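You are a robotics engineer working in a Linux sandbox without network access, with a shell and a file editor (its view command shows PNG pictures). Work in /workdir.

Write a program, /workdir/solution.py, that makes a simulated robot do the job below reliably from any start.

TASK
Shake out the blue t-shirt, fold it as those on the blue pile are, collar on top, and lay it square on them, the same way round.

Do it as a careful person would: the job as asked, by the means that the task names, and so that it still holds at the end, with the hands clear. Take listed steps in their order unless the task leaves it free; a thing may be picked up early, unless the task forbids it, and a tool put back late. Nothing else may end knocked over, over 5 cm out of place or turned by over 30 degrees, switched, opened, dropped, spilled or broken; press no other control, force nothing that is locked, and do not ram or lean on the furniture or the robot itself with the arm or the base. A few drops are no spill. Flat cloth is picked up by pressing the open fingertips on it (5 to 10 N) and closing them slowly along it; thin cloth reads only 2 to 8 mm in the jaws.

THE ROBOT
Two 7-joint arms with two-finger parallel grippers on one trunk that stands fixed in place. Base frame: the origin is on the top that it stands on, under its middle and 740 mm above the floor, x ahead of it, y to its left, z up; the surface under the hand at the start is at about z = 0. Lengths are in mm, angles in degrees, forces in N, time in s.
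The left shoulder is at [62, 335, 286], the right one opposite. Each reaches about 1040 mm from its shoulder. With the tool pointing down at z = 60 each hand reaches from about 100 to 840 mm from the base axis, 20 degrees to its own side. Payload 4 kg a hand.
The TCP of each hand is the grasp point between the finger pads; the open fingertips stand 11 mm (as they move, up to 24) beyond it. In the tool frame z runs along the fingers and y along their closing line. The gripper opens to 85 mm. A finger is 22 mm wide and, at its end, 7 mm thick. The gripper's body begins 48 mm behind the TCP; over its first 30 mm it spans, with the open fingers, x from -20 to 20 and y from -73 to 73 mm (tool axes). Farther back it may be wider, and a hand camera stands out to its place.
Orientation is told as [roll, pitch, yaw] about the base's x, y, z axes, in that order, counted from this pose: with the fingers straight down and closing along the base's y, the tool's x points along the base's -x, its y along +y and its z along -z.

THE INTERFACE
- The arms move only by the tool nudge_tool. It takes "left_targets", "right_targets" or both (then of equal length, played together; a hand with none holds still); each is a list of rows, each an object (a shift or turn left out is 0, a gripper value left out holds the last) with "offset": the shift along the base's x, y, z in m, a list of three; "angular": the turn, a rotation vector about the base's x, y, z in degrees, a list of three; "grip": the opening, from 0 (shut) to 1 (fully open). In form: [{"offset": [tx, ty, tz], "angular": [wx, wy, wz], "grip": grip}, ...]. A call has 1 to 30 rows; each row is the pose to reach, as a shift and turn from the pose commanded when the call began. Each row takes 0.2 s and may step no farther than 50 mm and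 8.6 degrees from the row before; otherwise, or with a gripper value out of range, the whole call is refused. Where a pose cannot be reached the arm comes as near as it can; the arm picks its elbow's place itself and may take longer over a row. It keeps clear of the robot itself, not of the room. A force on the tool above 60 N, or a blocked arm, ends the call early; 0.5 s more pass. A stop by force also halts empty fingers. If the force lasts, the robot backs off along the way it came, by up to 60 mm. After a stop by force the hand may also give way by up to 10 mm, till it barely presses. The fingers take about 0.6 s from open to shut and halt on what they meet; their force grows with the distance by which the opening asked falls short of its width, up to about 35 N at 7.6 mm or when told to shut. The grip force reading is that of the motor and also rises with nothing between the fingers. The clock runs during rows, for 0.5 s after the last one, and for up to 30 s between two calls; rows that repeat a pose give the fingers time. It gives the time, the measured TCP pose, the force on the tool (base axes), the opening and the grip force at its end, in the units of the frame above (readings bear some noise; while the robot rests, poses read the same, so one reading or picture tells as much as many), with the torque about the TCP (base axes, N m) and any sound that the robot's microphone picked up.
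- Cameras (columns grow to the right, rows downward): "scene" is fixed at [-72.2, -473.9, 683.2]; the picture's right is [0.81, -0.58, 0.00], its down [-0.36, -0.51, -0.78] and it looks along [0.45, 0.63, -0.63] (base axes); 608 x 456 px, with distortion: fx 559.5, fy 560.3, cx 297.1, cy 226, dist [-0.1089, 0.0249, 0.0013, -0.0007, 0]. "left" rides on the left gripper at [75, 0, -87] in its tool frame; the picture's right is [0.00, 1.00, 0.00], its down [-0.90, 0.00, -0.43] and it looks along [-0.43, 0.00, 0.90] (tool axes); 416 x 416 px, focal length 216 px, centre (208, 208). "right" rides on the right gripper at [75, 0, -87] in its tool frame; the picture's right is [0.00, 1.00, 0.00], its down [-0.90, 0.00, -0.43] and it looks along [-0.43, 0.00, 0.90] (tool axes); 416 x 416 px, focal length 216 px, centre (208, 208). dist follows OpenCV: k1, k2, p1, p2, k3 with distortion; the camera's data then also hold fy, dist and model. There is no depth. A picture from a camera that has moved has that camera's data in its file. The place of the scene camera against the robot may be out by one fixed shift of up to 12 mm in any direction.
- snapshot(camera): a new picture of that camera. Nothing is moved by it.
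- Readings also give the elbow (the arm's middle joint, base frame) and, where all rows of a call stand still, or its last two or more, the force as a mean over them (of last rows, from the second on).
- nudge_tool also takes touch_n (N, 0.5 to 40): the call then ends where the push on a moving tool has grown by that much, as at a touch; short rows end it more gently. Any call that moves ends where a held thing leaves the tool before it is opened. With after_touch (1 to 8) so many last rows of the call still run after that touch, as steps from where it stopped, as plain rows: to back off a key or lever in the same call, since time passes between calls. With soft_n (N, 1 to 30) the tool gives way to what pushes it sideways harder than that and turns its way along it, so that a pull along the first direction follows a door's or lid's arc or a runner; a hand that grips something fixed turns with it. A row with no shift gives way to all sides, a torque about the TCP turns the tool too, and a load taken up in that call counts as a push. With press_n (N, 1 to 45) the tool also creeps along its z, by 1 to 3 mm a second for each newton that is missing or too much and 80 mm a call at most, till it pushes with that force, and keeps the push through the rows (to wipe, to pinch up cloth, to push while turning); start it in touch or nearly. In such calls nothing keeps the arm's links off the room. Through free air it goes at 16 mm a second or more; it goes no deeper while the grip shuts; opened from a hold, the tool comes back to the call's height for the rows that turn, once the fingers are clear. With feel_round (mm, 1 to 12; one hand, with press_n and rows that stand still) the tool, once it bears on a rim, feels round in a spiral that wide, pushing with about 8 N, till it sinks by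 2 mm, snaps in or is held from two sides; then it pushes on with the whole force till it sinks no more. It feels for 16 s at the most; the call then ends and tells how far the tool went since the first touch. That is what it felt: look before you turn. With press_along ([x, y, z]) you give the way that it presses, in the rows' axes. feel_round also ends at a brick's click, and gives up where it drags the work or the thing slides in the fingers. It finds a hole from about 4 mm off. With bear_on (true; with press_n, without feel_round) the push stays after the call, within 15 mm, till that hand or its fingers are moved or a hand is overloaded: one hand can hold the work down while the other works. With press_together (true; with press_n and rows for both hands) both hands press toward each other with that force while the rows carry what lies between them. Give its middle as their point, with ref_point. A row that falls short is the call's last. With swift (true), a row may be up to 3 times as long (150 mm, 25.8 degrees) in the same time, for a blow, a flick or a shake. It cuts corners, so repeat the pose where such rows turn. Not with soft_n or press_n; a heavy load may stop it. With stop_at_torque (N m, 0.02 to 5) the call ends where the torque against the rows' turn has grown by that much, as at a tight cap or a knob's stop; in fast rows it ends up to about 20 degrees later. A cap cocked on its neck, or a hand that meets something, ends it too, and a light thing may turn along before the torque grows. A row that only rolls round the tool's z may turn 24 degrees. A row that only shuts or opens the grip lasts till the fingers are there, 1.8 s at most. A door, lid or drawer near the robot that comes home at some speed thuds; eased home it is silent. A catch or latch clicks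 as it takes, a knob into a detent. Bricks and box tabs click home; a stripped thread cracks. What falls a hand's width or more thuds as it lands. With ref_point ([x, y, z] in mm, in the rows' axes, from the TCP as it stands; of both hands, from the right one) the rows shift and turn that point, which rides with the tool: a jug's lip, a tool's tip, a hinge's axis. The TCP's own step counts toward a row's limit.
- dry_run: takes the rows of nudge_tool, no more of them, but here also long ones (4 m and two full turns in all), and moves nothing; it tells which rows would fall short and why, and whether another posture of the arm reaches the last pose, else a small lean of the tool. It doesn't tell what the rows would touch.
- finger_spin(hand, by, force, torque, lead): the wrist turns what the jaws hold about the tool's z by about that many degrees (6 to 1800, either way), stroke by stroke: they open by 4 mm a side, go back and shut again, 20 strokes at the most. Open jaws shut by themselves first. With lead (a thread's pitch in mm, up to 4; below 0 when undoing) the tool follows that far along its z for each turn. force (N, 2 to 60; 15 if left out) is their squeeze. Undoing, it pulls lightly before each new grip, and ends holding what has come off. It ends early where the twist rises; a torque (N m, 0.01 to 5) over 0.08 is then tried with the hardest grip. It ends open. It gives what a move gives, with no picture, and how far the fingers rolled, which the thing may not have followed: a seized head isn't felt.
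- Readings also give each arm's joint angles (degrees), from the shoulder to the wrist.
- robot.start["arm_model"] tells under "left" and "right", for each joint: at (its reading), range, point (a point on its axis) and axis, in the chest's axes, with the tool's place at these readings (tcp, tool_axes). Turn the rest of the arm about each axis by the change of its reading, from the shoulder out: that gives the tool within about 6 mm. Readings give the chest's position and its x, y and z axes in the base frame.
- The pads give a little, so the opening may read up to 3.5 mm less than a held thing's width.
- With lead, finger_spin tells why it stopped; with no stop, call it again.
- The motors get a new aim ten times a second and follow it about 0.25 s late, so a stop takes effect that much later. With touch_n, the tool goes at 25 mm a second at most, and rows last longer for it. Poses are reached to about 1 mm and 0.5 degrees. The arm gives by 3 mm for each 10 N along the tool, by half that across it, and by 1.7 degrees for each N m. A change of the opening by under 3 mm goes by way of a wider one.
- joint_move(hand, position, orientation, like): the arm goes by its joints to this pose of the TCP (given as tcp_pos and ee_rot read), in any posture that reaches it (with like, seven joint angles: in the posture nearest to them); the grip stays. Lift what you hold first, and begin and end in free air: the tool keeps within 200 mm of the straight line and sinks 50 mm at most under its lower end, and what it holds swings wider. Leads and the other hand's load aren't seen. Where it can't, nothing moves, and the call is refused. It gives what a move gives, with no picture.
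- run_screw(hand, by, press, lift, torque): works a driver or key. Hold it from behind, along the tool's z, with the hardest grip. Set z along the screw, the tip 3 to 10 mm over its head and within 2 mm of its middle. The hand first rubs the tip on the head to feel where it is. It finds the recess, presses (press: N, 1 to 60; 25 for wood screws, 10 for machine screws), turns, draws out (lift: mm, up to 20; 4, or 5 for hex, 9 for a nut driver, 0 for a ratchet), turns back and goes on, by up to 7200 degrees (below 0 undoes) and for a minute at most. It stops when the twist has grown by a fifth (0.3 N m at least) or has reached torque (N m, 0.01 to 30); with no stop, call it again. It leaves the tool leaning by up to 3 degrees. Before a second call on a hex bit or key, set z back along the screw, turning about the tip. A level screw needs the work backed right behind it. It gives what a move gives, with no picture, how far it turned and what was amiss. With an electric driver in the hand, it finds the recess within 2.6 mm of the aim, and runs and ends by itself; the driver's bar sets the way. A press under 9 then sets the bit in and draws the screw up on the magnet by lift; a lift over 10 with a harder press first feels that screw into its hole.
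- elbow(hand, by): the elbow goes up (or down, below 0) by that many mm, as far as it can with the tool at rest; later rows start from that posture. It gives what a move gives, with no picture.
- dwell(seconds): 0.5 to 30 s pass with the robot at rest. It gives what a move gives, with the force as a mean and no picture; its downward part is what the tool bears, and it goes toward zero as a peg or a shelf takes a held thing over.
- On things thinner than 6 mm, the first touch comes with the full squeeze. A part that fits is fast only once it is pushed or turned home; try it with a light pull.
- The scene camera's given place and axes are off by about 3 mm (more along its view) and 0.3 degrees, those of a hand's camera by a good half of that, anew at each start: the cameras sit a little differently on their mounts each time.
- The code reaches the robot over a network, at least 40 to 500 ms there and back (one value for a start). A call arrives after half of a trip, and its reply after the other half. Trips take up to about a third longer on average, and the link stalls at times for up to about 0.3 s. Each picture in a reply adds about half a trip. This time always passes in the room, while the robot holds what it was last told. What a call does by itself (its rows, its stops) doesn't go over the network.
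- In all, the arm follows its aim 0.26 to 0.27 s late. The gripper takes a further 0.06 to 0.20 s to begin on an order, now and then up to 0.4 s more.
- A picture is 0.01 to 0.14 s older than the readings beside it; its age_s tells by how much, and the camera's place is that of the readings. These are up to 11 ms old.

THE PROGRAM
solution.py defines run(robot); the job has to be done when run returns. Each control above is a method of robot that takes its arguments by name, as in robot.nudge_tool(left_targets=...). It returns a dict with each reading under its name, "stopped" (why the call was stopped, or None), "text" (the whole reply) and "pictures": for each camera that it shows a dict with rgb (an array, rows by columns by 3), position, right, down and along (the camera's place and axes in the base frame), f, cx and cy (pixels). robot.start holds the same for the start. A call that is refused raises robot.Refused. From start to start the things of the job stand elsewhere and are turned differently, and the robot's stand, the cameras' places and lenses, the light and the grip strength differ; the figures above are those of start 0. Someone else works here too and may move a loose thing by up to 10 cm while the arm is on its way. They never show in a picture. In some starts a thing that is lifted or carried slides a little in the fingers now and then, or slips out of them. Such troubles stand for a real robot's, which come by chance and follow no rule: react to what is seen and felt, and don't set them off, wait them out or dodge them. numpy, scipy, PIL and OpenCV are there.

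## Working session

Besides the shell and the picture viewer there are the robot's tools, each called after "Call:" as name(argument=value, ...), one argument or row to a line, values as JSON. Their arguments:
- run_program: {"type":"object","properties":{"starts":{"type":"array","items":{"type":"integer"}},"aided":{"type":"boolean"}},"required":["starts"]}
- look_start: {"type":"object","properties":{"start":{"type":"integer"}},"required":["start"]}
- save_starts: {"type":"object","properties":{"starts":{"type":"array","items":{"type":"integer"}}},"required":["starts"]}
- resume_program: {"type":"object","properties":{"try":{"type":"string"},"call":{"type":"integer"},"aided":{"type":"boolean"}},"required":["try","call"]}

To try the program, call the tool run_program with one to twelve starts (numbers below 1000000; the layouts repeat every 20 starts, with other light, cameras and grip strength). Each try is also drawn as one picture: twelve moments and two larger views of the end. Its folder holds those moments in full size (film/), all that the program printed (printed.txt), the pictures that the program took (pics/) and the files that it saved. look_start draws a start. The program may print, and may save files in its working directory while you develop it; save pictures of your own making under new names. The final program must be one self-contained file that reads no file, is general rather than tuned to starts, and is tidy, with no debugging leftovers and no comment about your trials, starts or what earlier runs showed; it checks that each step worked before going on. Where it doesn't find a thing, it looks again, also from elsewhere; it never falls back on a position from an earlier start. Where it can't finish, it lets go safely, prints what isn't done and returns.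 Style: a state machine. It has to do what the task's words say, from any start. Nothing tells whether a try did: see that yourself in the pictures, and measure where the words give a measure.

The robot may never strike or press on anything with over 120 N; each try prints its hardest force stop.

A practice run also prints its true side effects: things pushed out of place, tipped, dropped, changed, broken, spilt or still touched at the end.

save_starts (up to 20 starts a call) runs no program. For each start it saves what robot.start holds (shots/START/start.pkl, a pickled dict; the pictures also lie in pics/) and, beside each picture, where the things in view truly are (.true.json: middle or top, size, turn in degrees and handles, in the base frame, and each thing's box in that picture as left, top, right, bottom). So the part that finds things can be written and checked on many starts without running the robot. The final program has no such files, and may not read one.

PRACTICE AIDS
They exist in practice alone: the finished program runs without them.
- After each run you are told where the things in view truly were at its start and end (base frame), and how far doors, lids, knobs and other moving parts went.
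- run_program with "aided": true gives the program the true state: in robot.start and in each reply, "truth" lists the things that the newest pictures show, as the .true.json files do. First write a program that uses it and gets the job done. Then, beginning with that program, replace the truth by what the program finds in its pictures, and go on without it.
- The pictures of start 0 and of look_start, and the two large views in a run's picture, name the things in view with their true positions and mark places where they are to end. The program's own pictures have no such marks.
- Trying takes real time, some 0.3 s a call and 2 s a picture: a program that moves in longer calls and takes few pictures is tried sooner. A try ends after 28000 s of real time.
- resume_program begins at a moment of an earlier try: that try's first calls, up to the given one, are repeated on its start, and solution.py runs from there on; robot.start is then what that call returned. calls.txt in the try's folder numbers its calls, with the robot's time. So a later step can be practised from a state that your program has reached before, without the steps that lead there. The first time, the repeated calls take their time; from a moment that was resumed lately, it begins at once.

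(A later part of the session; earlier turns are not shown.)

```bash
cd /workdir; wc -l src/*.py dev/e1.py dev/v4.py dev/hook.py dev/show.py; cat mk.sh dev/mke.sh; cat src/p0_head.py src/p1_motion.py
```

```text
   44 src/p0_head.py
  249 src/p1_motion.py
  286 src/p2_vision.py
  694 src/p3_task.py
   41 dev/e1.py
    5 dev/v4.py
   96 dev/hook.py
    7 dev/show.py
 1422 total
#!/bin/bash
cd /workdir
if [ -z "$1" ]; then cat src/p0_head.py src/p1_motion.py src/p2_vision.py src/p3_task.py > solution.py
else cat src/p0_head.py src/p1_motion.py src/p2_vision.py src/p3_task.py dev/show.py dev/$1.py dev/hook.py > solution.py; fi
python -m py_compile solution.py; date
#!/bin/bash
cd /workdir; (cat dev/$1.py; echo "V=dict($2)") > dev/cur.py; ./mk.sh cur
"""Shake out the t-shirt, fold it like those on the pile and lay it on them.

Lengths are in mm and angles in degrees, in the base frame.
"""
import itertools

import cv2
import numpy as np
from scipy.spatial.transform import Rotation

cv2.setNumThreads(1)

HANDS = ('left', 'right')
SIDE = {'left': 1, 'right': -1}


def other(hand):
    return 'right' if hand == 'left' else 'left'


def length(v):
    return float(np.linalg.norm(v))


def unit(v):
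    return np.asarray(v, float) / (length(v) + 1e-9)


def perp(v):
    return np.array([-v[1], v[0]])


def heading(v):
    return float(np.degrees(np.arctan2(v[1], v[0])))


def direction(angle):
    return np.array([np.cos(np.radians(angle)), np.sin(np.radians(angle))])


def wrap(angle, period=360):
    return (angle + period / 2) % period - period / 2


# ---------------------------------------------------------------- moving
# A pose is [x, y, z of the fingertips, lean toward x, lean toward y, yaw].

TIP = 23.0
TOOL_AT_HOME = np.diag([-1.0, 1.0, -1.0])
UPPER_ARM, FOREARM = 421.0, 314.0

# Balls (x, y, z, radius) that cover a hand, in its tool frame, and the robot's middle pole.
HAND_BALLS = np.array([
    [0, 18, 0, 16], [0, -18, 0, 16], [0, 34, -45, 28], [0, -34, -45, 28], [0, 28, -85, 36],
    [0, -28, -85, 36], [0, 0, -130, 44], [82, 0, -95, 26], [-48, 0, -135, 24], [52, 22, -185, 26],
    [52, -22, -185, 26], [0, 0, -180, 46], [0, 0, -240, 48], [0, 0, -310, 58]], float)
POLE_BALLS = np.array([[0, 0, z, 22] for z in range(120, 900, 40)]
                      + [[x, 0, 85, 32] for x in (-40, 0, 46)] + [[0, 0, 30, 46]], float)
LEANS = np.array([lean for lean in itertools.product(range(-50, 51, 10), repeat=2) if length(lean) < 52])


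class Mishap(Exception):
    """A step did not go as planned."""


def orientation(pose):
    lean = np.stack([-pose[..., 4], pose[..., 3], 0 * pose[..., 3]], -1)
    return (Rotation.from_rotvec(lean, degrees=True)
            * Rotation.from_rotvec(pose[..., 5:] * [0, 0, 1], degrees=True))


def tcp(pose):
    return pose[..., :3] + orientation(pose).apply([0, 0, TIP])


def gaps(first, second):
    """The least gap between each set of balls in first and each set in second."""
    a, b = first.reshape(-1, 4).astype(np.float32), second.reshape(-1, 4).astype(np.float32)
    square = (a[:, :3] ** 2).sum(1)[:, None] + (b[:, :3] ** 2).sum(1) - 2 * a[:, :3] @ b[:, :3].T
    gap = np.sqrt(np.maximum(square, 0)) - a[:, 3:] - b[:, 3]
    return gap.reshape(len(first), first.shape[1], -1).min(1).reshape(len(first), len(second), -1).min(2)


def arm_balls(hand, poses, wall):
    """Balls that cover an arm, elbow up, at each pose, the room that it has there and how awkward it is."""
    axes = orientation(poses).as_matrix() @ TOOL_AT_HOME
    tool = tcp(poses)[:, None] + np.einsum('nij,kj->nki', axes, HAND_BALLS[:, :3])
    shoulder, wrist = np.array([60.0, SIDE[hand] * 332, 286]), tool[:, -1]
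    span = np.linalg.norm(wrist - shoulder, axis=1, keepdims=True)
    out = (wrist - shoulder) / span
    up = [0, 0, 1] - out * out[:, 2:]
    up /= np.linalg.norm(up, axis=1, keepdims=True) + 1e-9
    along = np.clip((UPPER_ARM ** 2 - FOREARM ** 2 + span ** 2) / (2 * span), -UPPER_ARM, UPPER_ARM)
    elbow = shoulder + out * along + up * np.sqrt(UPPER_ARM ** 2 - along ** 2)
    links = ([wrist + (elbow - wrist) * t for t in (0.25, 0.5, 0.75, 1)]
             + [elbow + (shoulder - elbow) * t for t in (0.2, 0.4, 0.6, 0.8, 1)]
             + [0 * elbow + shoulder - [0, 0, drop] for drop in (86, 166, 246)])
    centres = np.concatenate([tool, np.stack(links, 1)], 1)
    radii = np.r_[HAND_BALLS[:, 3], 52, 52, 52, 64, [58] * 5, [50] * 3]
    balls = np.concatenate([centres, np.broadcast_to(radii[:, None], centres.shape[:2] + (1,))], 2)
    bend = np.degrees(np.arccos(np.clip(((wrist - elbow) * axes[:, :, 2]).sum(1) / FOREARM, -1, 1)))
    roll = 180 + SIDE[hand] * (np.degrees(np.arctan2(out[:, 1], out[:, 0])) - poses[:, 5])
    tool_balls = balls[:, :len(HAND_BALLS)]
    room = np.min([span[:, 0] - 252, 722 - span[:, 0], 3 * (115 - bend), 195 - roll, roll + 185,
                   wall - (centres[..., 0] + radii).max(1),
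                   (tool_balls[:, 2:, 2] - tool_balls[:, 2:, 3]).min(1) + 10,
                   gaps(balls, POLE_BALLS[None])[:, 0], gaps(tool_balls, balls[:1, -4:])[:, 0]], 0)
    curl = np.degrees(np.arctan2((np.cross(wrist - elbow, axes[:, :, 2]) * np.cross(up, out)).sum(1),
                                 ((wrist - elbow) * axes[:, :, 2]).sum(1)))
    twist = SIDE[hand] * (poses[:, 5] - np.degrees(np.arctan2(*(poses[:, :2] - shoulder[:2]).T[::-1])))
    strain = np.maximum([(8 - curl) / 16, (120 - wrist[:, 0]) / 50, (300 - span[:, 0]) / 40, (twist - 285) / 15], 0)
    return balls, room, (strain ** 2).sum(0)


def tightness(room):
    return np.maximum(22 - room, 0) / 10 + np.maximum(6 - room, 0)


class Route:
    """A list of poses for both hands, with its cost and the least room along it."""

    def __init__(self, start, wall):
        self.last, self.wall = dict(start), wall
        self.steps, self.cost, self.room = [], 0.0, np.inf

    def add(self, spots, level=False):
        """Go on to spots, each hand leaning so as to have room.

        A spot is x, y, z, yaw and, if it has one, the lean that is wished for. With level,
        a hand departs from that lean only about the line along which its fingers close.
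        """
        choices = []
        for hand in HANDS:
            poses, cost = self.last[hand][None], np.zeros(1)
            if hand in spots:
                x, y, z, yaw, *wish = spots[hand]
                wish = np.array(wish or (0, 0))
                leans = wish + np.outer(range(-49, 50, 7), direction(yaw)) if level else LEANS
                poses = np.c_[np.tile([x, y, z], (len(leans), 1)), leans, np.full(len(leans), yaw)]
                change = 0 if level else ((leans - self.last[hand][3:5]) ** 2).sum(1)
                cost = (((leans - wish) ** 2).sum(1) + change) / 25 ** 2
            balls, room, strain = arm_balls(hand, poses, self.wall)
            if hand in spots:
                cost = cost + tightness(room) + strain
            else:
                room = np.full(1, np.inf)
            keep = np.argsort(cost)[:28]
            choices.append((poses[keep], balls[keep], room[keep], cost[keep]))
        left, right = choices
        between = gaps(left[1], right[1]) - 8
        total = left[3][:, None] + right[3] + tightness(between)
        i, j = np.unravel_index(np.argmin(total), total.shape)
        self.last = {'left': left[0][i], 'right': right[0][j]}
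        self.steps.append({hand: self.last[hand] for hand in spots})
        self.cost += total[i, j]
        self.room = min(self.room, left[2][i], right[2][j], between[i, j])
        return self

    def extend(self, way):
        for spots in way:
            self.add(spots)
        return self


class Arms:
    """Moves both hands and keeps their poses."""

    def __init__(self, robot):
        self.robot = robot
        self.wall = np.inf
        self.pose = {hand: np.zeros(6) for hand in HANDS}
        self.read(robot.start)

    def read(self, reply):
        self.reply = reply
        for hand in HANDS:
            turn = Rotation.from_euler('xyz', reply[hand + '_ee_rot'], degrees=True)
            up = turn.apply([0, 0, 1])
            lean = unit(up[:2]) * np.degrees(np.arccos(np.clip(up[2], -1, 1)))
            yaw = heading((orientation(np.r_[0, 0, 0, lean, 0]).inv() * turn).apply([1, 0, 0]))
            before = self.pose[hand][5]
            self.pose[hand] = np.r_[reply[hand + '_tcp_pos'] - TIP * up, lean, before + wrap(yaw - before)]

    def holds(self, hand):
        return 0.8 < self.reply[hand + '_opening'] < 24

    def play(self, rows, grips=None, may_stop=False, **options):
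        """One call. rows is a list of {hand: pose}, grips a list of openings in mm."""
        targets = {}
        for hand in rows[0]:
            poses = np.array([row[hand] for row in rows])
            shifts = (tcp(poses) - tcp(self.pose[hand])) / 1000
            turns = (orientation(poses) * orientation(self.pose[hand]).inv()).as_rotvec(degrees=True)
            targets[hand + '_targets'] = [
                {'offset': shift.tolist(), 'angular': turn.tolist(),
                 **({} if grips is None else {'grip': min(1.0, float(grips[k]) / 85)})}
                for k, (shift, turn) in enumerate(zip(shifts, turns))]
        self.read(self.robot.nudge_tool(**targets, **options))
        stopped = self.reply['stopped']
        if stopped and not (may_stop and 'as much as was asked' in stopped):
            raise Mishap(stopped)
        if not stopped and 'press_n' not in options:
            for hand, pose in rows[-1].items():
                miss = length(self.pose[hand][:3] - pose[:3])
                if miss > 20:
                    raise Mishap(f'the {hand} hand fell short by {miss:.0f} mm')
                if options.get('swift') and miss < 10:
                    self.pose[hand] = pose.copy()
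        return bool(stopped)

    def move(self, steps, opening=None, stride=44.0, **options):
        """Go through steps, each {hand: pose}, in short rows. True if a touch ended it."""
        hands = [hand for hand in HANDS if any(hand in step for step in steps)]
        rows, now = [], {hand: self.pose[hand] for hand in hands}
        for step in steps:
            change = {hand: step.get(hand, now[hand]) - now[hand] for hand in hands}
            count = int(max(max(length(c[:3]) / stride, length(c[3:]) / 7.0) for c in change.values())) + 1
            rows += [{hand: now[hand] + change[hand] * (k + 1) / count for hand in hands} for k in range(count)]
            now = rows[-1]
        while rows:
            turned = [max(length((row[hand] - self.pose[hand])[3:]) for hand in hands) for row in rows[:30]]
            count = next((k for k, angle in enumerate(turned) if angle > 160), len(turned))
            if self.play(rows[:count], None if opening is None else [opening] * count, **options):
                return True
            rows = rows[count:]
        return False

    def shifted(self, hands, shift):
        return {hand: self.pose[hand] + np.r_[shift, 0, 0, 0] for hand in hands}

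    def room_along(self, steps):
        """The least room on the way through steps, beyond what is lacking at its two ends."""
        now, poses = dict(self.pose), {hand: [] for hand in HANDS}
        for step in steps:
            for hand in HANDS:
                poses[hand].append(np.linspace(now[hand], step.get(hand, now[hand]), 7))
            now.update(step)
        (left, left_room), (right, right_room) = (arm_balls(h, np.vstack(poses[h]), self.wall)[:2] for h in HANDS)
        rooms = np.array([left_room, right_room, [gaps(a[None], b[None])[0, 0] - 8 for a, b in zip(left, right)]])
        return (rooms - np.minimum(np.minimum(rooms[:, :1], rooms[:, -1:]) - 10, 0)).min()

    def travel(self, goal, opening=None, then=()):
        """Take empty hands to goal by a way with room for both arms, and on through then."""
        ways = [[goal]]
        aside = {hand: parked(hand) for hand in goal}
        for hand in goal:
            rest = {h: pose for h, pose in goal.items() if h != hand}
            ways += [[{hand: goal[hand]}, rest], [{hand: aside[hand], **rest}, goal]]
            ways += [[{hand: np.r_[(self.pose[hand] + goal[hand])[:3] / 2 + [shift, 0, 60], 0, 0, goal[hand][5]]},
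                      goal] for shift in (90, -90)]
        ways.append([aside, goal])
        rooms = []
        for way in ways:
            rooms.append(self.room_along(way))
            if rooms[-1] > 8:
                break
        self.move([step for step in ways[int(np.argmax(rooms))] if step] + list(then), opening)

    def travel_if_possible(self, goal):
        try:
            self.travel(goal)
        except Mishap:
            pass

    def unwind(self, hand, alone=False):
        """Bring an empty, raised arm that has wound itself up back to an easy posture.

        A wrist that has turned over is turned back where it is nearly straight, with the other hand parked.
        """
        joints = self.reply[hand + '_joint angles']
        if abs(joints[4]) > 80 or joints[5] < 0:
            if alone:
                return
            self.travel_if_possible({other(hand): parked(other(hand))})
            goal, like = np.array([335.0, -60 * SIDE[hand], 160, -16, 24 * SIDE[hand], 0]), [52, 17, 0, 125, 0, 10, 135]
        elif abs(joints[0]) > 65 or not -95 < joints[2] < 25 or joints[6] < 0:
            goal, like = np.array([240.0, 250 * SIDE[hand], 400, 0, 0, 0]), [0, 0, -25, 88, 0, 95, 140]
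        else:
            return
        self.travel_if_possible({hand: goal})
        try:
            reply = self.robot.joint_move(hand=hand, position=tcp(goal).tolist(), like=like,
                                          orientation=orientation(goal).as_euler('xyz', degrees=True).tolist())
        except self.robot.Refused:
            return
        self.pose[hand][5] = 0
        self.read(reply)


def parked(hand):
    return np.array([390.0, SIDE[hand] * 490, 330, 0, 0, SIDE[hand] * 50])
```

```bash
cd /workdir; cat src/p2_vision.py
```

```text
# ---------------------------------------------------------------- seeing

CELL = 2.0
ORIGIN = np.array([-180.0, -580.0])
GRID_X, GRID_Y = np.meshgrid(np.arange(ORIGIN[0], 760, CELL),
                             np.arange(ORIGIN[1], 700, CELL), indexing='ij')

# The part of a hand camera's picture that the open fingers leave free.
PAST_FINGERS = cv2.fillPoly(np.zeros((416, 416), np.uint8), [np.array(
    [[1, 1], [414, 1], [414, 280], [345, 255], [320, 230], [274, 230], [274, 332],
     [141, 332], [141, 230], [95, 230], [70, 255], [1, 280]])], 1)

# The flat shirt: u across from its middle, v down from the tips of the collar.
TOP_EDGE = np.array([[0, 12], [30, 10], [51, 0], [135, 44], [242, 120]])
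HEM = np.array([155.0, 428.0])
SIDE_FOLD = 89.0
FOLDED = np.array([210.0, 180.0])
DOT_SPACING = 57.0
DOTS_TO_MIDDLE = 50.0


def disc(radius):
    size = 2 * int(round(radius / CELL)) + 1
    return cv2.getStructuringElement(cv2.MORPH_ELLIPSE, (size, size))


def lookup(field, points):
    """The values of a gridded field at points given in mm."""
    index = ((points - ORIGIN) / CELL + 0.5).astype(np.intp)
    return field[np.clip(index[..., 0], 0, field.shape[0] - 1),
                 np.clip(index[..., 1], 0, field.shape[1] - 1)]


def paint(polygon):
    corners = np.round((np.asarray(polygon) - ORIGIN) / CELL * 8)[:, ::-1].astype(np.int32)
    return cv2.fillPoly(np.zeros(GRID_X.shape, np.uint8), [corners], 1, shift=3)


def signed_distance(mask):
    """The distance to the edge of a mask, below 0 inside it."""
    outside = cv2.distanceTransform(1 - mask, cv2.DIST_L2, 5)
    inside = cv2.distanceTransform(mask, cv2.DIST_L2, 5)
    return (outside - inside + mask - 0.5) * CELL


def resample(polygon, count):
    closed = np.vstack([polygon, polygon[:1]])
    run = np.r_[0, np.cumsum(np.linalg.norm(np.diff(closed, axis=0), axis=1))]
    at = np.linspace(0, run[-1], count, endpoint=False)
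    return np.c_[np.interp(at, run, closed[:, 0]), np.interp(at, run, closed[:, 1])]


def rectangle(centre, angle, size):
    along = direction(angle)
    return np.array([centre + along * size[0] * a / 2 + perp(along) * size[1] * b / 2
                     for a, b in ((1, 1), (1, -1), (-1, -1), (-1, 1))])


def refine(errors, figures, spread, rounds):
    """The least error near the given figures, and the figures that give it."""
    random = np.random.default_rng(0)
    for k in range(rounds):
        tries = np.vstack([figures, figures + random.normal(size=(110, len(figures))) * spread * 0.72 ** k])
        found = errors(tries)
        figures = tries[np.argmin(found)]
    return float(found.min()), figures


class Plan:
    """Hand camera pictures laid onto one level plane, as seen from above."""

    def __init__(self, pictures, height):
        blue = np.ones(GRID_X.shape, bool)
        nearest = np.full(GRID_X.shape, np.inf)
        self.rgb = np.zeros(GRID_X.shape + (3,), np.uint8)
        for picture in pictures:
            x, y, z = picture['position']
            dx, dy = (GRID_X - x).astype(np.float32), (GRID_Y - y).astype(np.float32)
            right, down, along = (dx * float(a[0]) + dy * float(a[1]) + float((height - z) * a[2])
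                                  for a in (picture['right'], picture['down'], picture['along']))
            scale = float(picture['f']) / np.maximum(along, 1)
            column = right * scale + float(picture['cx'] - 0.5)
            row = down * scale + float(picture['cy'] - 0.5)
            rgb = cv2.remap(self.balanced(picture['rgb']), column, row, cv2.INTER_LINEAR)
            seen = cv2.remap(PAST_FINGERS, column, row, cv2.INTER_NEAREST) > 0
            blue &= (self.blueness(rgb) > 0.23) | ~seen
            distance = np.where(seen, np.hypot(dx, dy), np.inf)
            self.rgb[distance < nearest] = rgb[distance < nearest]
            nearest = np.minimum(nearest, distance)
        self.seen = np.isfinite(nearest)
        self.blue = cv2.morphologyEx((blue & self.seen).astype(np.uint8), cv2.MORPH_OPEN, disc(2))
        red, green = self.rgb[..., 0].astype(int), self.rgb[..., 1].astype(int)
        self.pale = (red > 110) & (self.blue == 0)
        orange = ((self.blueness(self.rgb) < -0.33) & (red > 1.35 * green)).astype(np.uint8)
        _, _, stats, centres = cv2.connectedComponentsWithStats(cv2.morphologyEx(orange, cv2.MORPH_OPEN, disc(6)))
        self.dots = [centre[::-1] * CELL + ORIGIN for centre, stat in zip(centres[1:], stats[1:])
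                     if max(stat[2:4]) * CELL < 42]

    @staticmethod
    def balanced(rgb):
        """The picture, scaled so that the table, which is its brighter half, looks light grey."""
        pixels = rgb[PAST_FINGERS > 0]
        light = pixels.sum(1)
        table = np.median(pixels[light >= np.median(light)], 0)
        return np.clip(rgb * (170 / np.maximum(table, 1)), 0, 255).astype(np.uint8)

    @staticmethod
    def blueness(rgb):
        soft = cv2.GaussianBlur(rgb.astype(np.float32), (0, 0), 0.7)
        return (soft[..., 2] - soft[..., 0]) / (soft[..., 2] + soft[..., 0] + 12)

    def cloth(self):
        """Blue cloth together with its print."""
        near_print = np.zeros(GRID_X.shape, bool)
        for x, y in self.dots:
            near_print |= (GRID_X - x) ** 2 + (GRID_Y - y) ** 2 < 55 ** 2
        bridged = cv2.morphologyEx(self.blue, cv2.MORPH_CLOSE, np.ones((51, 51), np.uint8))
        joined = cv2.morphologyEx(self.blue | bridged & near_print, cv2.MORPH_CLOSE, disc(2))
        outlines, _ = cv2.findContours(joined, cv2.RETR_EXTERNAL, cv2.CHAIN_APPROX_SIMPLE)
        return cv2.drawContours(np.zeros_like(joined), outlines, -1, 1, -1)

    def wall(self, beyond):
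        """The x of the dark line where the table meets the wall."""
        light = np.log(cv2.GaussianBlur(self.rgb.sum(2).astype(np.float32), (0, 0), 1) + 10)
        usable = cv2.erode((self.seen & (self.blue == 0)).astype(np.uint8), disc(8)) > 0
        usable = (usable & (np.abs(GRID_Y - 80) < 330))[2:-2]
        drop = light[:-4] - light[4:]
        xs = GRID_X[2:-2, 0]
        steps = np.array([np.median(d[u]) if x > beyond and u.sum() > 50 else 0
                          for x, d, u in zip(xs, drop, usable)])
        if steps.max() < 0.08:
            return None
        first = int(np.argmax(steps > 0.5 * steps.max()))
        return float(xs[first + np.argmax(steps[first:first + 5])])


class Shape:
    """The largest patch of a mask."""

    def __init__(self, mask):
        outlines, _ = cv2.findContours(mask, cv2.RETR_EXTERNAL, cv2.CHAIN_APPROX_NONE)
        self.area = 0.0
        if not outlines:
            return
        outline = max(outlines, key=cv2.contourArea)
        self.mask = cv2.drawContours(np.zeros_like(mask), [outline], 0, 1, -1)
        self.area = self.mask.sum() * CELL ** 2
        self.edge = outline[:, 0, ::-1] * CELL + ORIGIN
        self.centre = np.array([GRID_X[self.mask > 0].mean(), GRID_Y[self.mask > 0].mean()])
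        self.distance = signed_distance(self.mask)
        self.hull = cv2.convexHull(self.edge.astype(np.float32))

    def corners(self, bluntest=130):
        """Outer corners as (place, inward direction, angle), the sharpest first."""
        back, ahead = (np.roll(self.edge, n, 0) - self.edge for n in (11, -11))
        back /= np.linalg.norm(back, axis=1, keepdims=True) + 1e-9
        ahead /= np.linalg.norm(ahead, axis=1, keepdims=True) + 1e-9
        angles = np.degrees(np.arccos(np.clip((back * ahead).sum(1), -1, 1)))
        found = []
        for i in np.argsort(angles):
            if angles[i] > bluntest:
                break
            place, inward = self.edge[i], unit(back[i] + ahead[i])
            if (lookup(self.mask, place + 8 * inward) and all(length(place - f[0]) > 25 for f in found)
                    and cv2.pointPolygonTest(self.hull, tuple(place), True) < 15):
                found.append((place, inward, angles[i]))
        return found

    def outermost(self, toward, near=None, radius=np.inf):
        """The point of the edge that lies farthest in a direction."""
        edge = self.edge if near is None else self.edge[np.linalg.norm(self.edge - near, axis=1) < radius]
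        if not len(edge):
            return None
        reach = edge @ toward
        return edge[reach > reach.max() - 3].mean(0)

    def end_corners(self, toward):
        """The corners of the end that lies toward a direction, by their side of it (1 or -1)."""
        return {sign: self.outermost(unit(toward + sign * perp(toward))) for sign in (1, -1)}

    def has_square_end(self, toward):
        """Whether that end is as straight and as wide as the hem."""
        first, second = self.end_corners(toward).values()
        line = np.linspace(first, second, 20)
        inward = unit(perp(first - second))
        inside = [line[2:-2] + inward * depth for depth in (50, 100, 150)]
        return (abs(length(first - second) - 2 * HEM[0]) < 35 and np.abs(lookup(self.distance, line)).max() < 14
                and lookup(self.mask, np.array(inside)).mean() > 0.93)


class Match:
    """The best match of a flat part of the shirt with a shape.

    The figures are the place of the collar's middle and the heading from there to the hem.
    """

    def __init__(self, shape, rim, weights, inner, guesses):
        self.shape, self.rim, self.weights, self.inner = shape, rim, weights, inner
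        self.error, figures = min((refine(self.errors, guess, [6, 6, 3], 8)
                                   for guess in guesses[np.argsort(self.errors(guesses))[:10:2]]), key=lambda r: r[0])
        self.origin, self.down = figures[:2], direction(figures[2])
        self.across = perp(self.down)
        self.axes = np.array([self.across, self.down])

    def errors(self, figures):
        down = direction(figures[:, 2]).T[:, None]
        across = down[..., ::-1] * [-1, 1]
        rim, inner = (lookup(self.shape.distance, figures[:, None, :2] + p[:, :1] * across + p[:, 1:] * down)
                      for p in (self.rim, self.inner))
        return np.average(np.minimum(np.abs(rim), 16), 1, self.weights) + np.clip(inner, 0, 20).mean(1)

    def place(self, point):
        return self.origin + np.asarray(point) @ self.axes

    def own(self, places):
        return (places - self.origin) @ self.axes.T

    def top(self, u):
        """The v at which the cloth begins on a line down the shirt."""
        line = np.c_[np.full(80, u), np.arange(-40, 120, 2)]
        return line[np.argmax(lookup(self.shape.mask, self.place(line))), 1]

    def shortfall(self):
        """How far the cloth falls short of the flat outline, as pleats and tucks make it."""
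        return np.maximum(lookup(self.shape.distance, self.place(self.rim)), 0).mean()


def seam(reach):
    """Points along the neck and the shoulders."""
    us = np.arange(-reach, reach + 1, 8)
    return np.c_[us, np.interp(np.abs(us), *TOP_EDGE.T)]


def match_collar(shape):
    """Match the neck and the shoulders."""
    edge, rim = shape.edge[::2], seam(136)
    ahead = np.stack([np.roll(edge, -n, 0) for n in range(12, 45)], 1)
    ends = ahead[np.arange(len(edge)), np.argmax(np.linalg.norm(ahead - edge[:, None], axis=2) > 99, 1)]
    guesses = np.vstack([np.c_[(edge + ends) / 2, np.degrees(np.arctan2(*(ends - edge).T[::-1])) + turn]
                         for turn in (90, -90)])
    chest = np.array(list(itertools.product(range(-90, 91, 30), (50, 90, 130))))
    return Match(shape, rim, np.where(np.abs(rim[:, 0]) < 75, 3, 1), chest, guesses)


def match_body(shape, down=None, folded=(), hem=HEM[1]):
    """Match the shirt without its sleeves.

    down is the way from the collar to the hem, if that is roughly known, folded names the
    sides (1, -1) that are folded in, and hem is the shirt's length.
    """
    angles = range(0, 360, 6) if down is None else heading(down) + np.arange(-18, 19, 6)
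    low, high = (sign * (SIDE_FOLD + 2 if sign in folded else HEM[0]) for sign in (-1, 1))
    neck = seam(128)
    rim = np.vstack([neck[(neck[:, 0] > low) & (neck[:, 0] < high)], np.linspace([low, hem], [high, hem], 16)]
                    + [np.linspace([u, 215 if abs(u) == HEM[0] else 40], [u, hem - 15], 16) for u in (low, high)])
    inner = np.array(list(itertools.product(np.linspace(low + 20, high - 20, 5), np.linspace(60, hem - 20, 9))))
    guesses = np.array([[*(shape.centre - np.array([(low + high) / 2 + u, v]) @ [perp(direction(a)), direction(a)]), a]
                        for a in angles for u in (-20, 0, 20) for v in hem / 2 - np.array([30, 10, -10])])
    return Match(shape, rim, np.ones(len(rim)), inner, guesses)


class Stack:
    """A folded shirt seen from above: its middle and the heading of its collar."""

    def __init__(self, centre, angle):
        self.centre, self.angle = centre, angle

    def outline(self, margin=0.0):
        return rectangle(self.centre, self.angle, FOLDED + 2 * margin)


def find_stacks(plan):
    """The folded shirts that show their print, with the collar end beyond it."""
    chest = np.array(list(itertools.product(range(65, 120, 8), range(-70, 71, 10))))
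    rim = resample(rectangle(np.zeros(2), 0, (66, 118)), 40)
    stacks = []
    for a, b in itertools.permutations(plan.dots, 2):
        middle, along = (a + b) / 2, unit(perp(b - a))
        axes = np.array([along, perp(along)])
        if (abs(length(b - a) - DOT_SPACING) < 9 and lookup(plan.pale, middle + rim @ axes).mean() > 0.7
                and lookup(plan.blue, middle + chest @ axes).mean() > 0.75
                and lookup(plan.blue, middle - chest @ axes).mean() < 0.6):
            stacks.append(Stack(middle + DOTS_TO_MIDDLE * along, heading(along)))
    return stacks
```

```bash
cd /workdir; sed -n 1,420p src/p3_task.py
```

```text
# ---------------------------------------------------------------- planning

PILE_TOP = 42.0
SHOULDER = 120.0        # from the shirt's middle to where a shoulder is held
HALF_FOLD = 208.0       # from the collar to the fold across
BITE = 26.0             # from the cloth's edge to the inner finger
TIP_BITE = 18.0         # from a corner of the cloth to the middle of the fingers
JAWS = 30.0             # the opening with which a pinch begins
DRAG = 30.0             # how far the free end is drawn over the table in laying out
X_AXIS, Y_AXIS = np.eye(2)


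class Grip:
    """A pinch: the spot where the fingers meet and the line along which they close.

    With sweep, closing points out over an edge: the inner finger keeps its place and the outer
    one, set lower by tilt, sweeps the edge to it. turns is the range of the left hand's yaw.
    """

    def __init__(self, spot, closing, sweep=False, height=4.0, jaws=JAWS, tilt=0.0, turns=(-90, 300)):
        self.spot, self.closing, self.height, self.jaws, self.turns = spot, unit(closing), height, jaws, turns
        self.start = spot + self.closing * (jaws / 2 if sweep else 7)
        self.lean = tilt * self.closing

    def yaws(self, hand, wall, play):
        """The yaws at which a hand has room for this pinch, the easiest first, with their costs."""
        found = []
        for offset, turns in itertools.product(play, range(-2, 3)):
            yaw = wrap(heading(self.closing) - 90, 180) + offset + 180 * turns
            if self.turns[0] < SIDE[hand] * yaw < self.turns[1]:
                poses = np.array([[*self.start, self.height, *(self.lean + lean * direction(yaw)), yaw]
                                  for lean in range(-49, 50, 7)])
                _, room, strain = arm_balls(hand, poses, wall)
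                cost = tightness(room) + strain + (poses[:, 3:5] ** 2).sum(1) / 25 ** 2
                if room.max() > 2:
                    found.append((cost.min() + abs(offset) / 12 + abs(SIDE[hand] * yaw - 50) / 200, yaw))
        return sorted(found)[:3]


class Hold:
    """A planned pinch of one hand or both, and the way on from it."""

    def __init__(self, grips, route):
        self.grips, self.cost = grips, route.cost
        self.down, self.onward = route.steps[0], route.steps[1:]
        self.yaws = {hand: pose[5] for hand, pose in self.down.items()}


def line_heading(spots):
    """The heading from the right hand's spot to the left hand's."""
    return 90 + wrap(heading(spots['left'] - spots['right']) - 90)


def pair(middle, angle, width, height, yaws, lean=(0, 0)):
    """Spots of both hands on a line through middle that heads from the right hand to the left."""
    return {hand: (*(middle + direction(angle) * SIDE[hand] * width / 2), height, yaws[hand], *lean)
            for hand in HANDS}


def lift_way(spots, yaws, end):
    """The way from two pinched spots up to the spots in end."""
    def figures(places, height, turns):
        return np.r_[(places['left'] + places['right']) / 2, line_heading(places),
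                     length(places['left'] - places['right']), [turns[hand] for hand in HANDS], height]
    first = figures(spots, 130, yaws) - [0, 0, 0, 10, 0, 0, 0]
    last = figures({h: np.array(end[h][:2]) for h in HANDS}, end['left'][2], {h: end[h][3] for h in HANDS})
    steps = [first + (last - first) * np.r_[[part] * 6, min(1, 1.4 * part)] for part in np.linspace(0, 1, 5)]
    return [pair(k[:2], k[2], k[3], k[6], dict(zip(HANDS, k[4:6]))) for k in steps]


def fold_way(grips, yaws, point, outward, height, lean):
    """The way that turns the pinched spots over the line through point, square to outward.

    A hand that closes slantwise to that line turns as the cloth does, so as not to twist it.
    """
    way = []
    for slope in (25, 55, 90, 125, 155, 180):
        (run, rise), part = direction(slope), slope / 180
        spots = {}
        for hand, grip in grips.items():
            radius = (grip.spot - point) @ outward
            turn = 2 * wrap(heading(outward) - heading(grip.closing))
            spots[hand] = (*(grip.spot - outward * (radius * (1 - run) - 8 * part)),
                           0.85 * radius * rise + 6 + (height - 6) * part,
                           yaws[hand] + turn * (1 - run) / 2, *(-outward * lean * part))
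        way.append(spots)
    return way


class Lay:
    """How cloth that hangs from both hands is drawn out on the table.

    Its free end comes to lie at tail, after it was drawn on by drag; the hands go toward ahead,
    with angle as the heading from the right one to the left.
    """
    CURVE = ((1.08, 0, 0), (0.98, 0, 0), (0.9, 0.09, 0.1), (0.83, 0.23, 0.2), (0.73, 0.39, 0.3),
             (0.49, 0.7, 0.4), (0.24, 0.9, 0.5), (0.085, 0.985, 0.65), (0.03, 1, 1))

    def __init__(self, tail, ahead, angle, hanging, drag):
        self.tail, self.ahead, self.angle, self.hanging, self.drag = tail, ahead, angle, hanging, drag

    def way(self, width, yaws):
        return [pair(self.tail + self.ahead * (run * self.hanging + (part - 1) * self.drag), self.angle, width,
                     rise * self.hanging, yaws) for rise, run, part in self.CURVE]


class End:
    """The hem or the shoulders of a spread shirt, with a pinch for each side (1, -1) of it."""

    def __init__(self, name, grips, width, v):
        self.name, self.grips, self.width = name, grips, width
        self.hanging = HEM[1] - v - BITE + 4


def hem_end(shape, down):
    corners = shape.end_corners(down)
    if not 225 < length(corners[1] - corners[-1]) < 345:
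        return None
    grips = {sign: Grip(corner - sign * 12 * perp(down) - (BITE - 3) * down, down, True)
             for sign, corner in corners.items()}
    return End('hem', grips, 2 * HEM[0] - 34, 0)


def shoulder_end(match):
    for u in (SHOULDER, SHOULDER - 12, SHOULDER - 24):
        tops = {sign: match.top(sign * u) for sign in (1, -1)}
        grips = {sign: Grip(match.place([sign * u, top + BITE]), -match.down, True) for sign, top in tops.items()}
        if max(tops.values()) < 85 and all(lookup(match.shape.distance, grip.spot) < -6 for grip in grips.values()):
            return End('shoulders', grips, 2 * SHOULDER, np.interp(u, *TOP_EDGE.T))
    return None


class EndHold:
    """Both hands at one end of the shirt, to lift it, shake it over middle and lay it out anew."""

    def __init__(self, end, left_sign, lay, middle):
        self.end, self.width, self.lay, self.middle = end.name, end.width, lay, middle
        self.grips = {hand: end.grips[left_sign * SIDE[hand]] for hand in HANDS}
        self.spots = {hand: grip.spot for hand, grip in self.grips.items()}

    def turned(self, yaws):
        return {hand: yaws[hand] + self.lay.angle - line_heading(self.spots) for hand in HANDS}

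    def hang(self, width, yaws):
        return pair(self.middle, self.lay.angle, width, self.lay.hanging + 35, self.turned(yaws))

    def lift(self, yaws):
        width = min(self.width, length(self.spots['left'] - self.spots['right'])) - 10
        return lift_way(self.spots, yaws, self.hang(width, yaws))

    def draw(self, width, yaws):
        return self.lay.way(width, self.turned(yaws))

    def whole_way(self, _, yaws):
        return self.lift(yaws) + self.draw(self.width, yaws)


class Hands:
    """What the hands do to cloth."""

    def __init__(self, robot):
        self.arms = Arms(robot)
        self.holder = None

    def plan(self, choices, onward=None, play=()):
        """The easiest of the choices, each {hand: Grip}; onward(grips, yaws) gives the way on.

        Where there is no room for any, the fingers may close askew by one of the angles in play.
        """
        wall = self.arms.wall
        start = {hand: self.arms.pose[hand] if hand == self.holder else parked(hand) for hand in HANDS}
        for offsets in ((0,), (0, *play)):
            begun = []
            for grips in choices:
                for picks in itertools.product(*(grip.yaws(hand, wall, offsets) for hand, grip in grips.items())):
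                    yaws = {hand: yaw for hand, (_, yaw) in zip(grips, picks)}
                    route = Route(start, wall).add(
                        {hand: (*g.start, g.height, yaws[hand], *g.lean) for hand, g in grips.items()}, level=True)
                    route.cost += sum(cost for cost, _ in picks)
                    begun.append((route, grips, yaws))
            holds = []
            for route, grips, yaws in sorted(begun, key=lambda b: b[0].cost):
                for spots in onward(grips, yaws) if onward else ():
                    if route.room >= 0:
                        route.add(spots)
                if route.room >= 0:
                    holds.append(Hold(grips, route))
                if len(holds) == 3:
                    break
            if holds:
                return min(holds, key=lambda hold: hold.cost)
        return None

    def pinch(self, hold):
        """Press the open fingertips on the cloth and close them slowly along it."""
        arms, grips = self.arms, hold.grips
        jaws = max(grip.jaws for grip in grips.values())
        above, near = ({hand: pose + [0, 0, up, 0, 0, 0] for hand, pose in hold.down.items()} for up in (110, 5))
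        idle = {hand: parked(hand) for hand in HANDS if hand not in grips and hand != self.holder}
        arms.travel({**above, **idle}, jaws, [near])
        shut = np.r_[[0] * (3 if jaws <= JAWS else 7), np.linspace(0, 1, 7), 1]
        sweep = {hand: np.r_[grip.spot - grip.start + 0.6 * perp(grip.closing), 0, 0, 0, 0]
                 for hand, grip in grips.items()}
        arms.play([{hand: arms.pose[hand] + part * sweep[hand] for hand in grips} for part in shut],
                  jaws * (1 - shut), press_n=6, press_along=[0, 0, -1])
        self.check_hold(grips)

    def check_hold(self, hands=HANDS):
        for hand in hands:
            if not self.arms.holds(hand):
                raise Mishap(f'the {hand} hand has no cloth')

    def follow(self, way, **options):
        route = Route(self.arms.pose, self.arms.wall).extend(way)
        if route.room < -12:
            raise Mishap('the arms have no room for the move')
        return self.arms.move(route.steps, **options)

    def shake(self, hands):
        self.arms.play([self.arms.shifted(hands, [0, 0, -85 * part]) for part in (1, 0, 1, 0, 0)], swift=True)
        self.check_hold(hands)

    def stretch(self, spots):
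        """Move the hands apart toward spots till the cloth is taut, and give their distance then."""
        self.follow([spots], stride=15, touch_n=2.2, may_stop=True)
        self.check_hold()
        return length(self.arms.pose['left'][:3] - self.arms.pose['right'][:3])

    def draw(self, way):
        """Let the hanging cloth come to rest where way begins, and draw it out."""
        self.follow(way[:1], stride=35)
        self.follow(way[1:], stride=35)
        self.check_hold()

    def stroke_out(self, hands, ahead):
        """Open, and stroke the pinched edge out ahead on the way up."""
        arms = self.arms
        stroke = ((5, 0), (10, 0), (15, 0), (15, 0), (15, 0), (27, 1), (39, 3), (41, 18), (25, 55), (10, 92), (0, 130))
        for scale in (1, 0.5, 0):
            rows = [arms.shifted(hands, np.r_[ahead * on * scale, up]) for on, up in stroke]
            if arms.room_along(rows[7::3]) > 0:
                break
        arms.play(rows, np.minimum(np.arange(1, 12) * JAWS / 3 + 3, JAWS))

    def slip_out(self):
        """Open both hands a little and draw them back along their fingers, then up."""
        arms = self.arms
        backs = {hand: orientation(arms.pose[hand]).apply([0, 0, 1]) for hand in HANDS}
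        path = ((0, 0), (0, 0), (0, 0), (0, 0), (8, 0), (20, 0), (34, 2), (40, 25), (40, 60), (40, 100))
        for scale in (1, 0.5, 0):
            rows = [{hand: arms.pose[hand] + np.r_[backs[hand] * back * [scale, scale, 1] + [0, 0, up], 0, 0, 0]
                     for hand in HANDS} for back, up in path]
            if arms.room_along(rows[6::3]) > 0:
                break
        arms.play(rows, [12, 18, 20, 20, 20, 22, 26, JAWS, JAWS, JAWS])

    def release(self, hands):
        """Lower what the hands may hold, open them and lift them clear, as far as that can be done."""
        arms = self.arms
        for hand in hands:
            height = arms.pose[hand][2]
            low = min(height, 100) if arms.holds(hand) and not self.holder else height
            for level, opening in ((low, None), (low, 45), (max(low, 140), 45)):
                try:
                    arms.move([arms.shifted([hand], [0, 0, level - arms.pose[hand][2]])], opening)
                except (Mishap, arms.robot.Refused):
                    pass


# ---------------------------------------------------------------- the job

MOST_ROUNDS = 36
MOST_LAYS = 8           # before the shirt is taken up as a heap again
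MOST_PLACINGS = 3


class Job:
    """A state machine: each state does one step, checks it and returns the next state."""

    def __init__(self, robot):
        self.robot = robot
        self.hands = Hands(robot)
        self.arms = self.hands.arms
        self.pile = self.table = self.shape = self.body = None
        self.hold = self.end_hold = None
        self.held = None            # what the shirt was last laid down by: 'corners', 'hem' or 'shoulders'
        self.down = None            # the way from its collar to its hem that this should have given
        self.folded = []            # the sides that are folded in
        self.rounds = self.retries = self.drags = self.lays = self.flat_lays = self.placings = 0
        self.undone = 'the shirt is not folded and not on the pile'

    def run(self):
        state = self.prepare
        while state:
            try:
                state = state()
            except (Mishap, self.robot.Refused) as trouble:
                print(f'{state.__name__}: {trouble}')
                state = self.recover
        print(f'Not done: {self.undone}.' if self.undone else 'The folded shirt lies square on the pile.')

    # -------- looking

    def pictures(self, hands, shift):
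        poses = {hand: np.array([295.0 + shift[0], SIDE[hand] * 175 + shift[1], 455, 0, 0, 0]) for hand in hands}
        self.arms.travel(poses, 85)
        pictures = [self.robot.snapshot(camera=hand)['pictures'][hand] for hand in hands]
        for hand in hands:
            self.arms.unwind(hand, alone=len(hands) == 1)
        return pictures

    def beside_pile(self):
        return Shape(self.table.cloth() & (1 - paint(self.pile.outline(24))))

    def look(self, hands=HANDS, shift=(0, 0)):
        """Find the wall, the pile and the shirt from above. True if the shirt is seen beside the pile."""
        pictures = self.pictures(hands, shift)
        self.table, top = Plan(pictures, 3), Plan(pictures, PILE_TOP - 3)
        stacks = find_stacks(top)
        if self.pile:
            stacks = [s for s in stacks if length(s.centre - self.pile.centre) < 125
                      and abs(wrap(s.angle - self.pile.angle)) < 35 and self.beside_pile().area > 20000]
        if stacks:
            self.pile = min(stacks, key=lambda s: lookup(top.blue, resample(s.outline(22), 80)).mean())
        if self.pile and np.isinf(self.arms.wall):
            self.arms.wall = self.table.wall(self.pile.outline(15)[:, 0].max()) or np.inf
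        if np.isinf(self.arms.wall):
            return False
        self.shape = self.beside_pile()
        return self.shape.area > 11000

    def find_shirt(self):
        return any(self.look(shift=shift) for shift in ((0, 0), (-70, 120), (-40, -130), (60, 40)))

    def pile_edge(self):
        return max(self.pile.outline()[:, 1].max(), -230.0)

    def off_pile(self, spot):
        return cv2.pointPolygonTest(self.pile.outline().astype(np.float32), tuple(spot), True) < -36

    def face_up(self):
        return (self.table.pale & (self.shape.distance < -6)).sum() * CELL ** 2 > 2000

    # -------- choosing the next step

    def prepare(self):
        for hand in HANDS:
            self.arms.unwind(hand)
        return self.survey

    def survey(self):
        self.rounds += 1
        if self.rounds > MOST_ROUNDS:
            return None
        if self.find_shirt():
            self.retries = 0
            return self.choose
        if self.placings:
            return self.check
        self.undone = 'the shirt or the pile was not found'
        return None

    def choose(self):
        """Choose the step that brings the shirt nearer to lying flat, face down, its collar to the robot."""
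        held, down = self.held, self.down
        self.held, self.down, self.folded = None, None, []
        self.undone = 'the shirt is not folded and not on the pile'
        self.body = match_body(self.shape, down)
        if self.ready_to_fold():
            return self.fold_side
        self.flat_lays += self.body.error < 7 and not self.face_up()
        self.lays += 1
        if self.lays <= MOST_LAYS and self.shape.area > 55000:
            if self.plan_lay_out([end for end in self.free_ends(held, down) if end]):
                return self.lay_out
            if held == 'corners' and self.plan_next_corner():
                return self.take_corners
        return self.pick_up

    def free_ends(self, held, down):
        """The ends that the shirt can be taken by, the better one first."""
        shape = self.shape
        body = min(self.body, match_body(shape, down, hem=HEM[1] - 30), key=lambda match: match.error)
        if body.error < (8 if down is None else 14):
            ends = [hem_end(shape, body.down), shoulder_end(body)]
            return (ends[::-1] if held == 'hem' else ends)[:2 if body.error < 9 else 1]
        collar = match_collar(shape)
        if collar.error < 3.7 and (held != 'corners' or 25 < abs(heading(collar.down)) < 100):
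            return [shoulder_end(collar)]
        return [hem_end(shape, -X_AXIS)] if shape.has_square_end(-X_AXIS) else []

    def ready_to_fold(self):
        """The demands on flatness ease with each further laying out."""
        body = self.body
        spans = body.own(self.shape.edge)[:, 0]
        sleeves_out = min(spans.max(), -spans.min()) > 170 or self.flat_lays > 6
        ease = 0.4 * self.flat_lays
        return (not self.face_up() and abs(heading(body.down)) < 20 and sleeves_out
                and body.error < 3.6 + ease and body.shortfall() < 2.6 + ease
                and all(self.plan_side_fold(sign) for sign in (1, -1))
                and self.plan_half_fold({sign: body.place([sign * SIDE_FOLD, HEM[1] + 4]) for sign in (1, -1)}))

    # -------- from a heap to a spread shirt

    def pick_up(self):
        """Pinch an outlying corner of the shirt with one hand."""
        shape = self.shape
        spots = [(place + TIP_BITE * inward, inward, angle / 30) for place, inward, angle in shape.corners()]
        spots += [(place + 30 * unit(shape.centre - place), shape.centre - place, 7) for place in resample(shape.edge, 10)]
        holds = [(self.hands.plan([{hand: Grip(spot, perp(inward), height=8, jaws=42)}], play=(-45, 45, 90)),
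                  cost - length(spot - shape.centre) / 50 + (hand == 'right'))
                 for spot, inward, cost in spots if self.off_pile(spot) for hand in HANDS]
        holds = sorted(((hold.cost + cost, hold) for hold, cost in holds if hold), key=lambda h: h[0])
        if not holds:
            self.undone = 'the shirt lies out of reach'
            return None
        hold = holds[int(self.rounds) // 3 % min(3, len(holds))][1]
        self.hands.pinch(hold)
        self.hands.holder, = hold.grips
        self.drags = self.lays = 0
```

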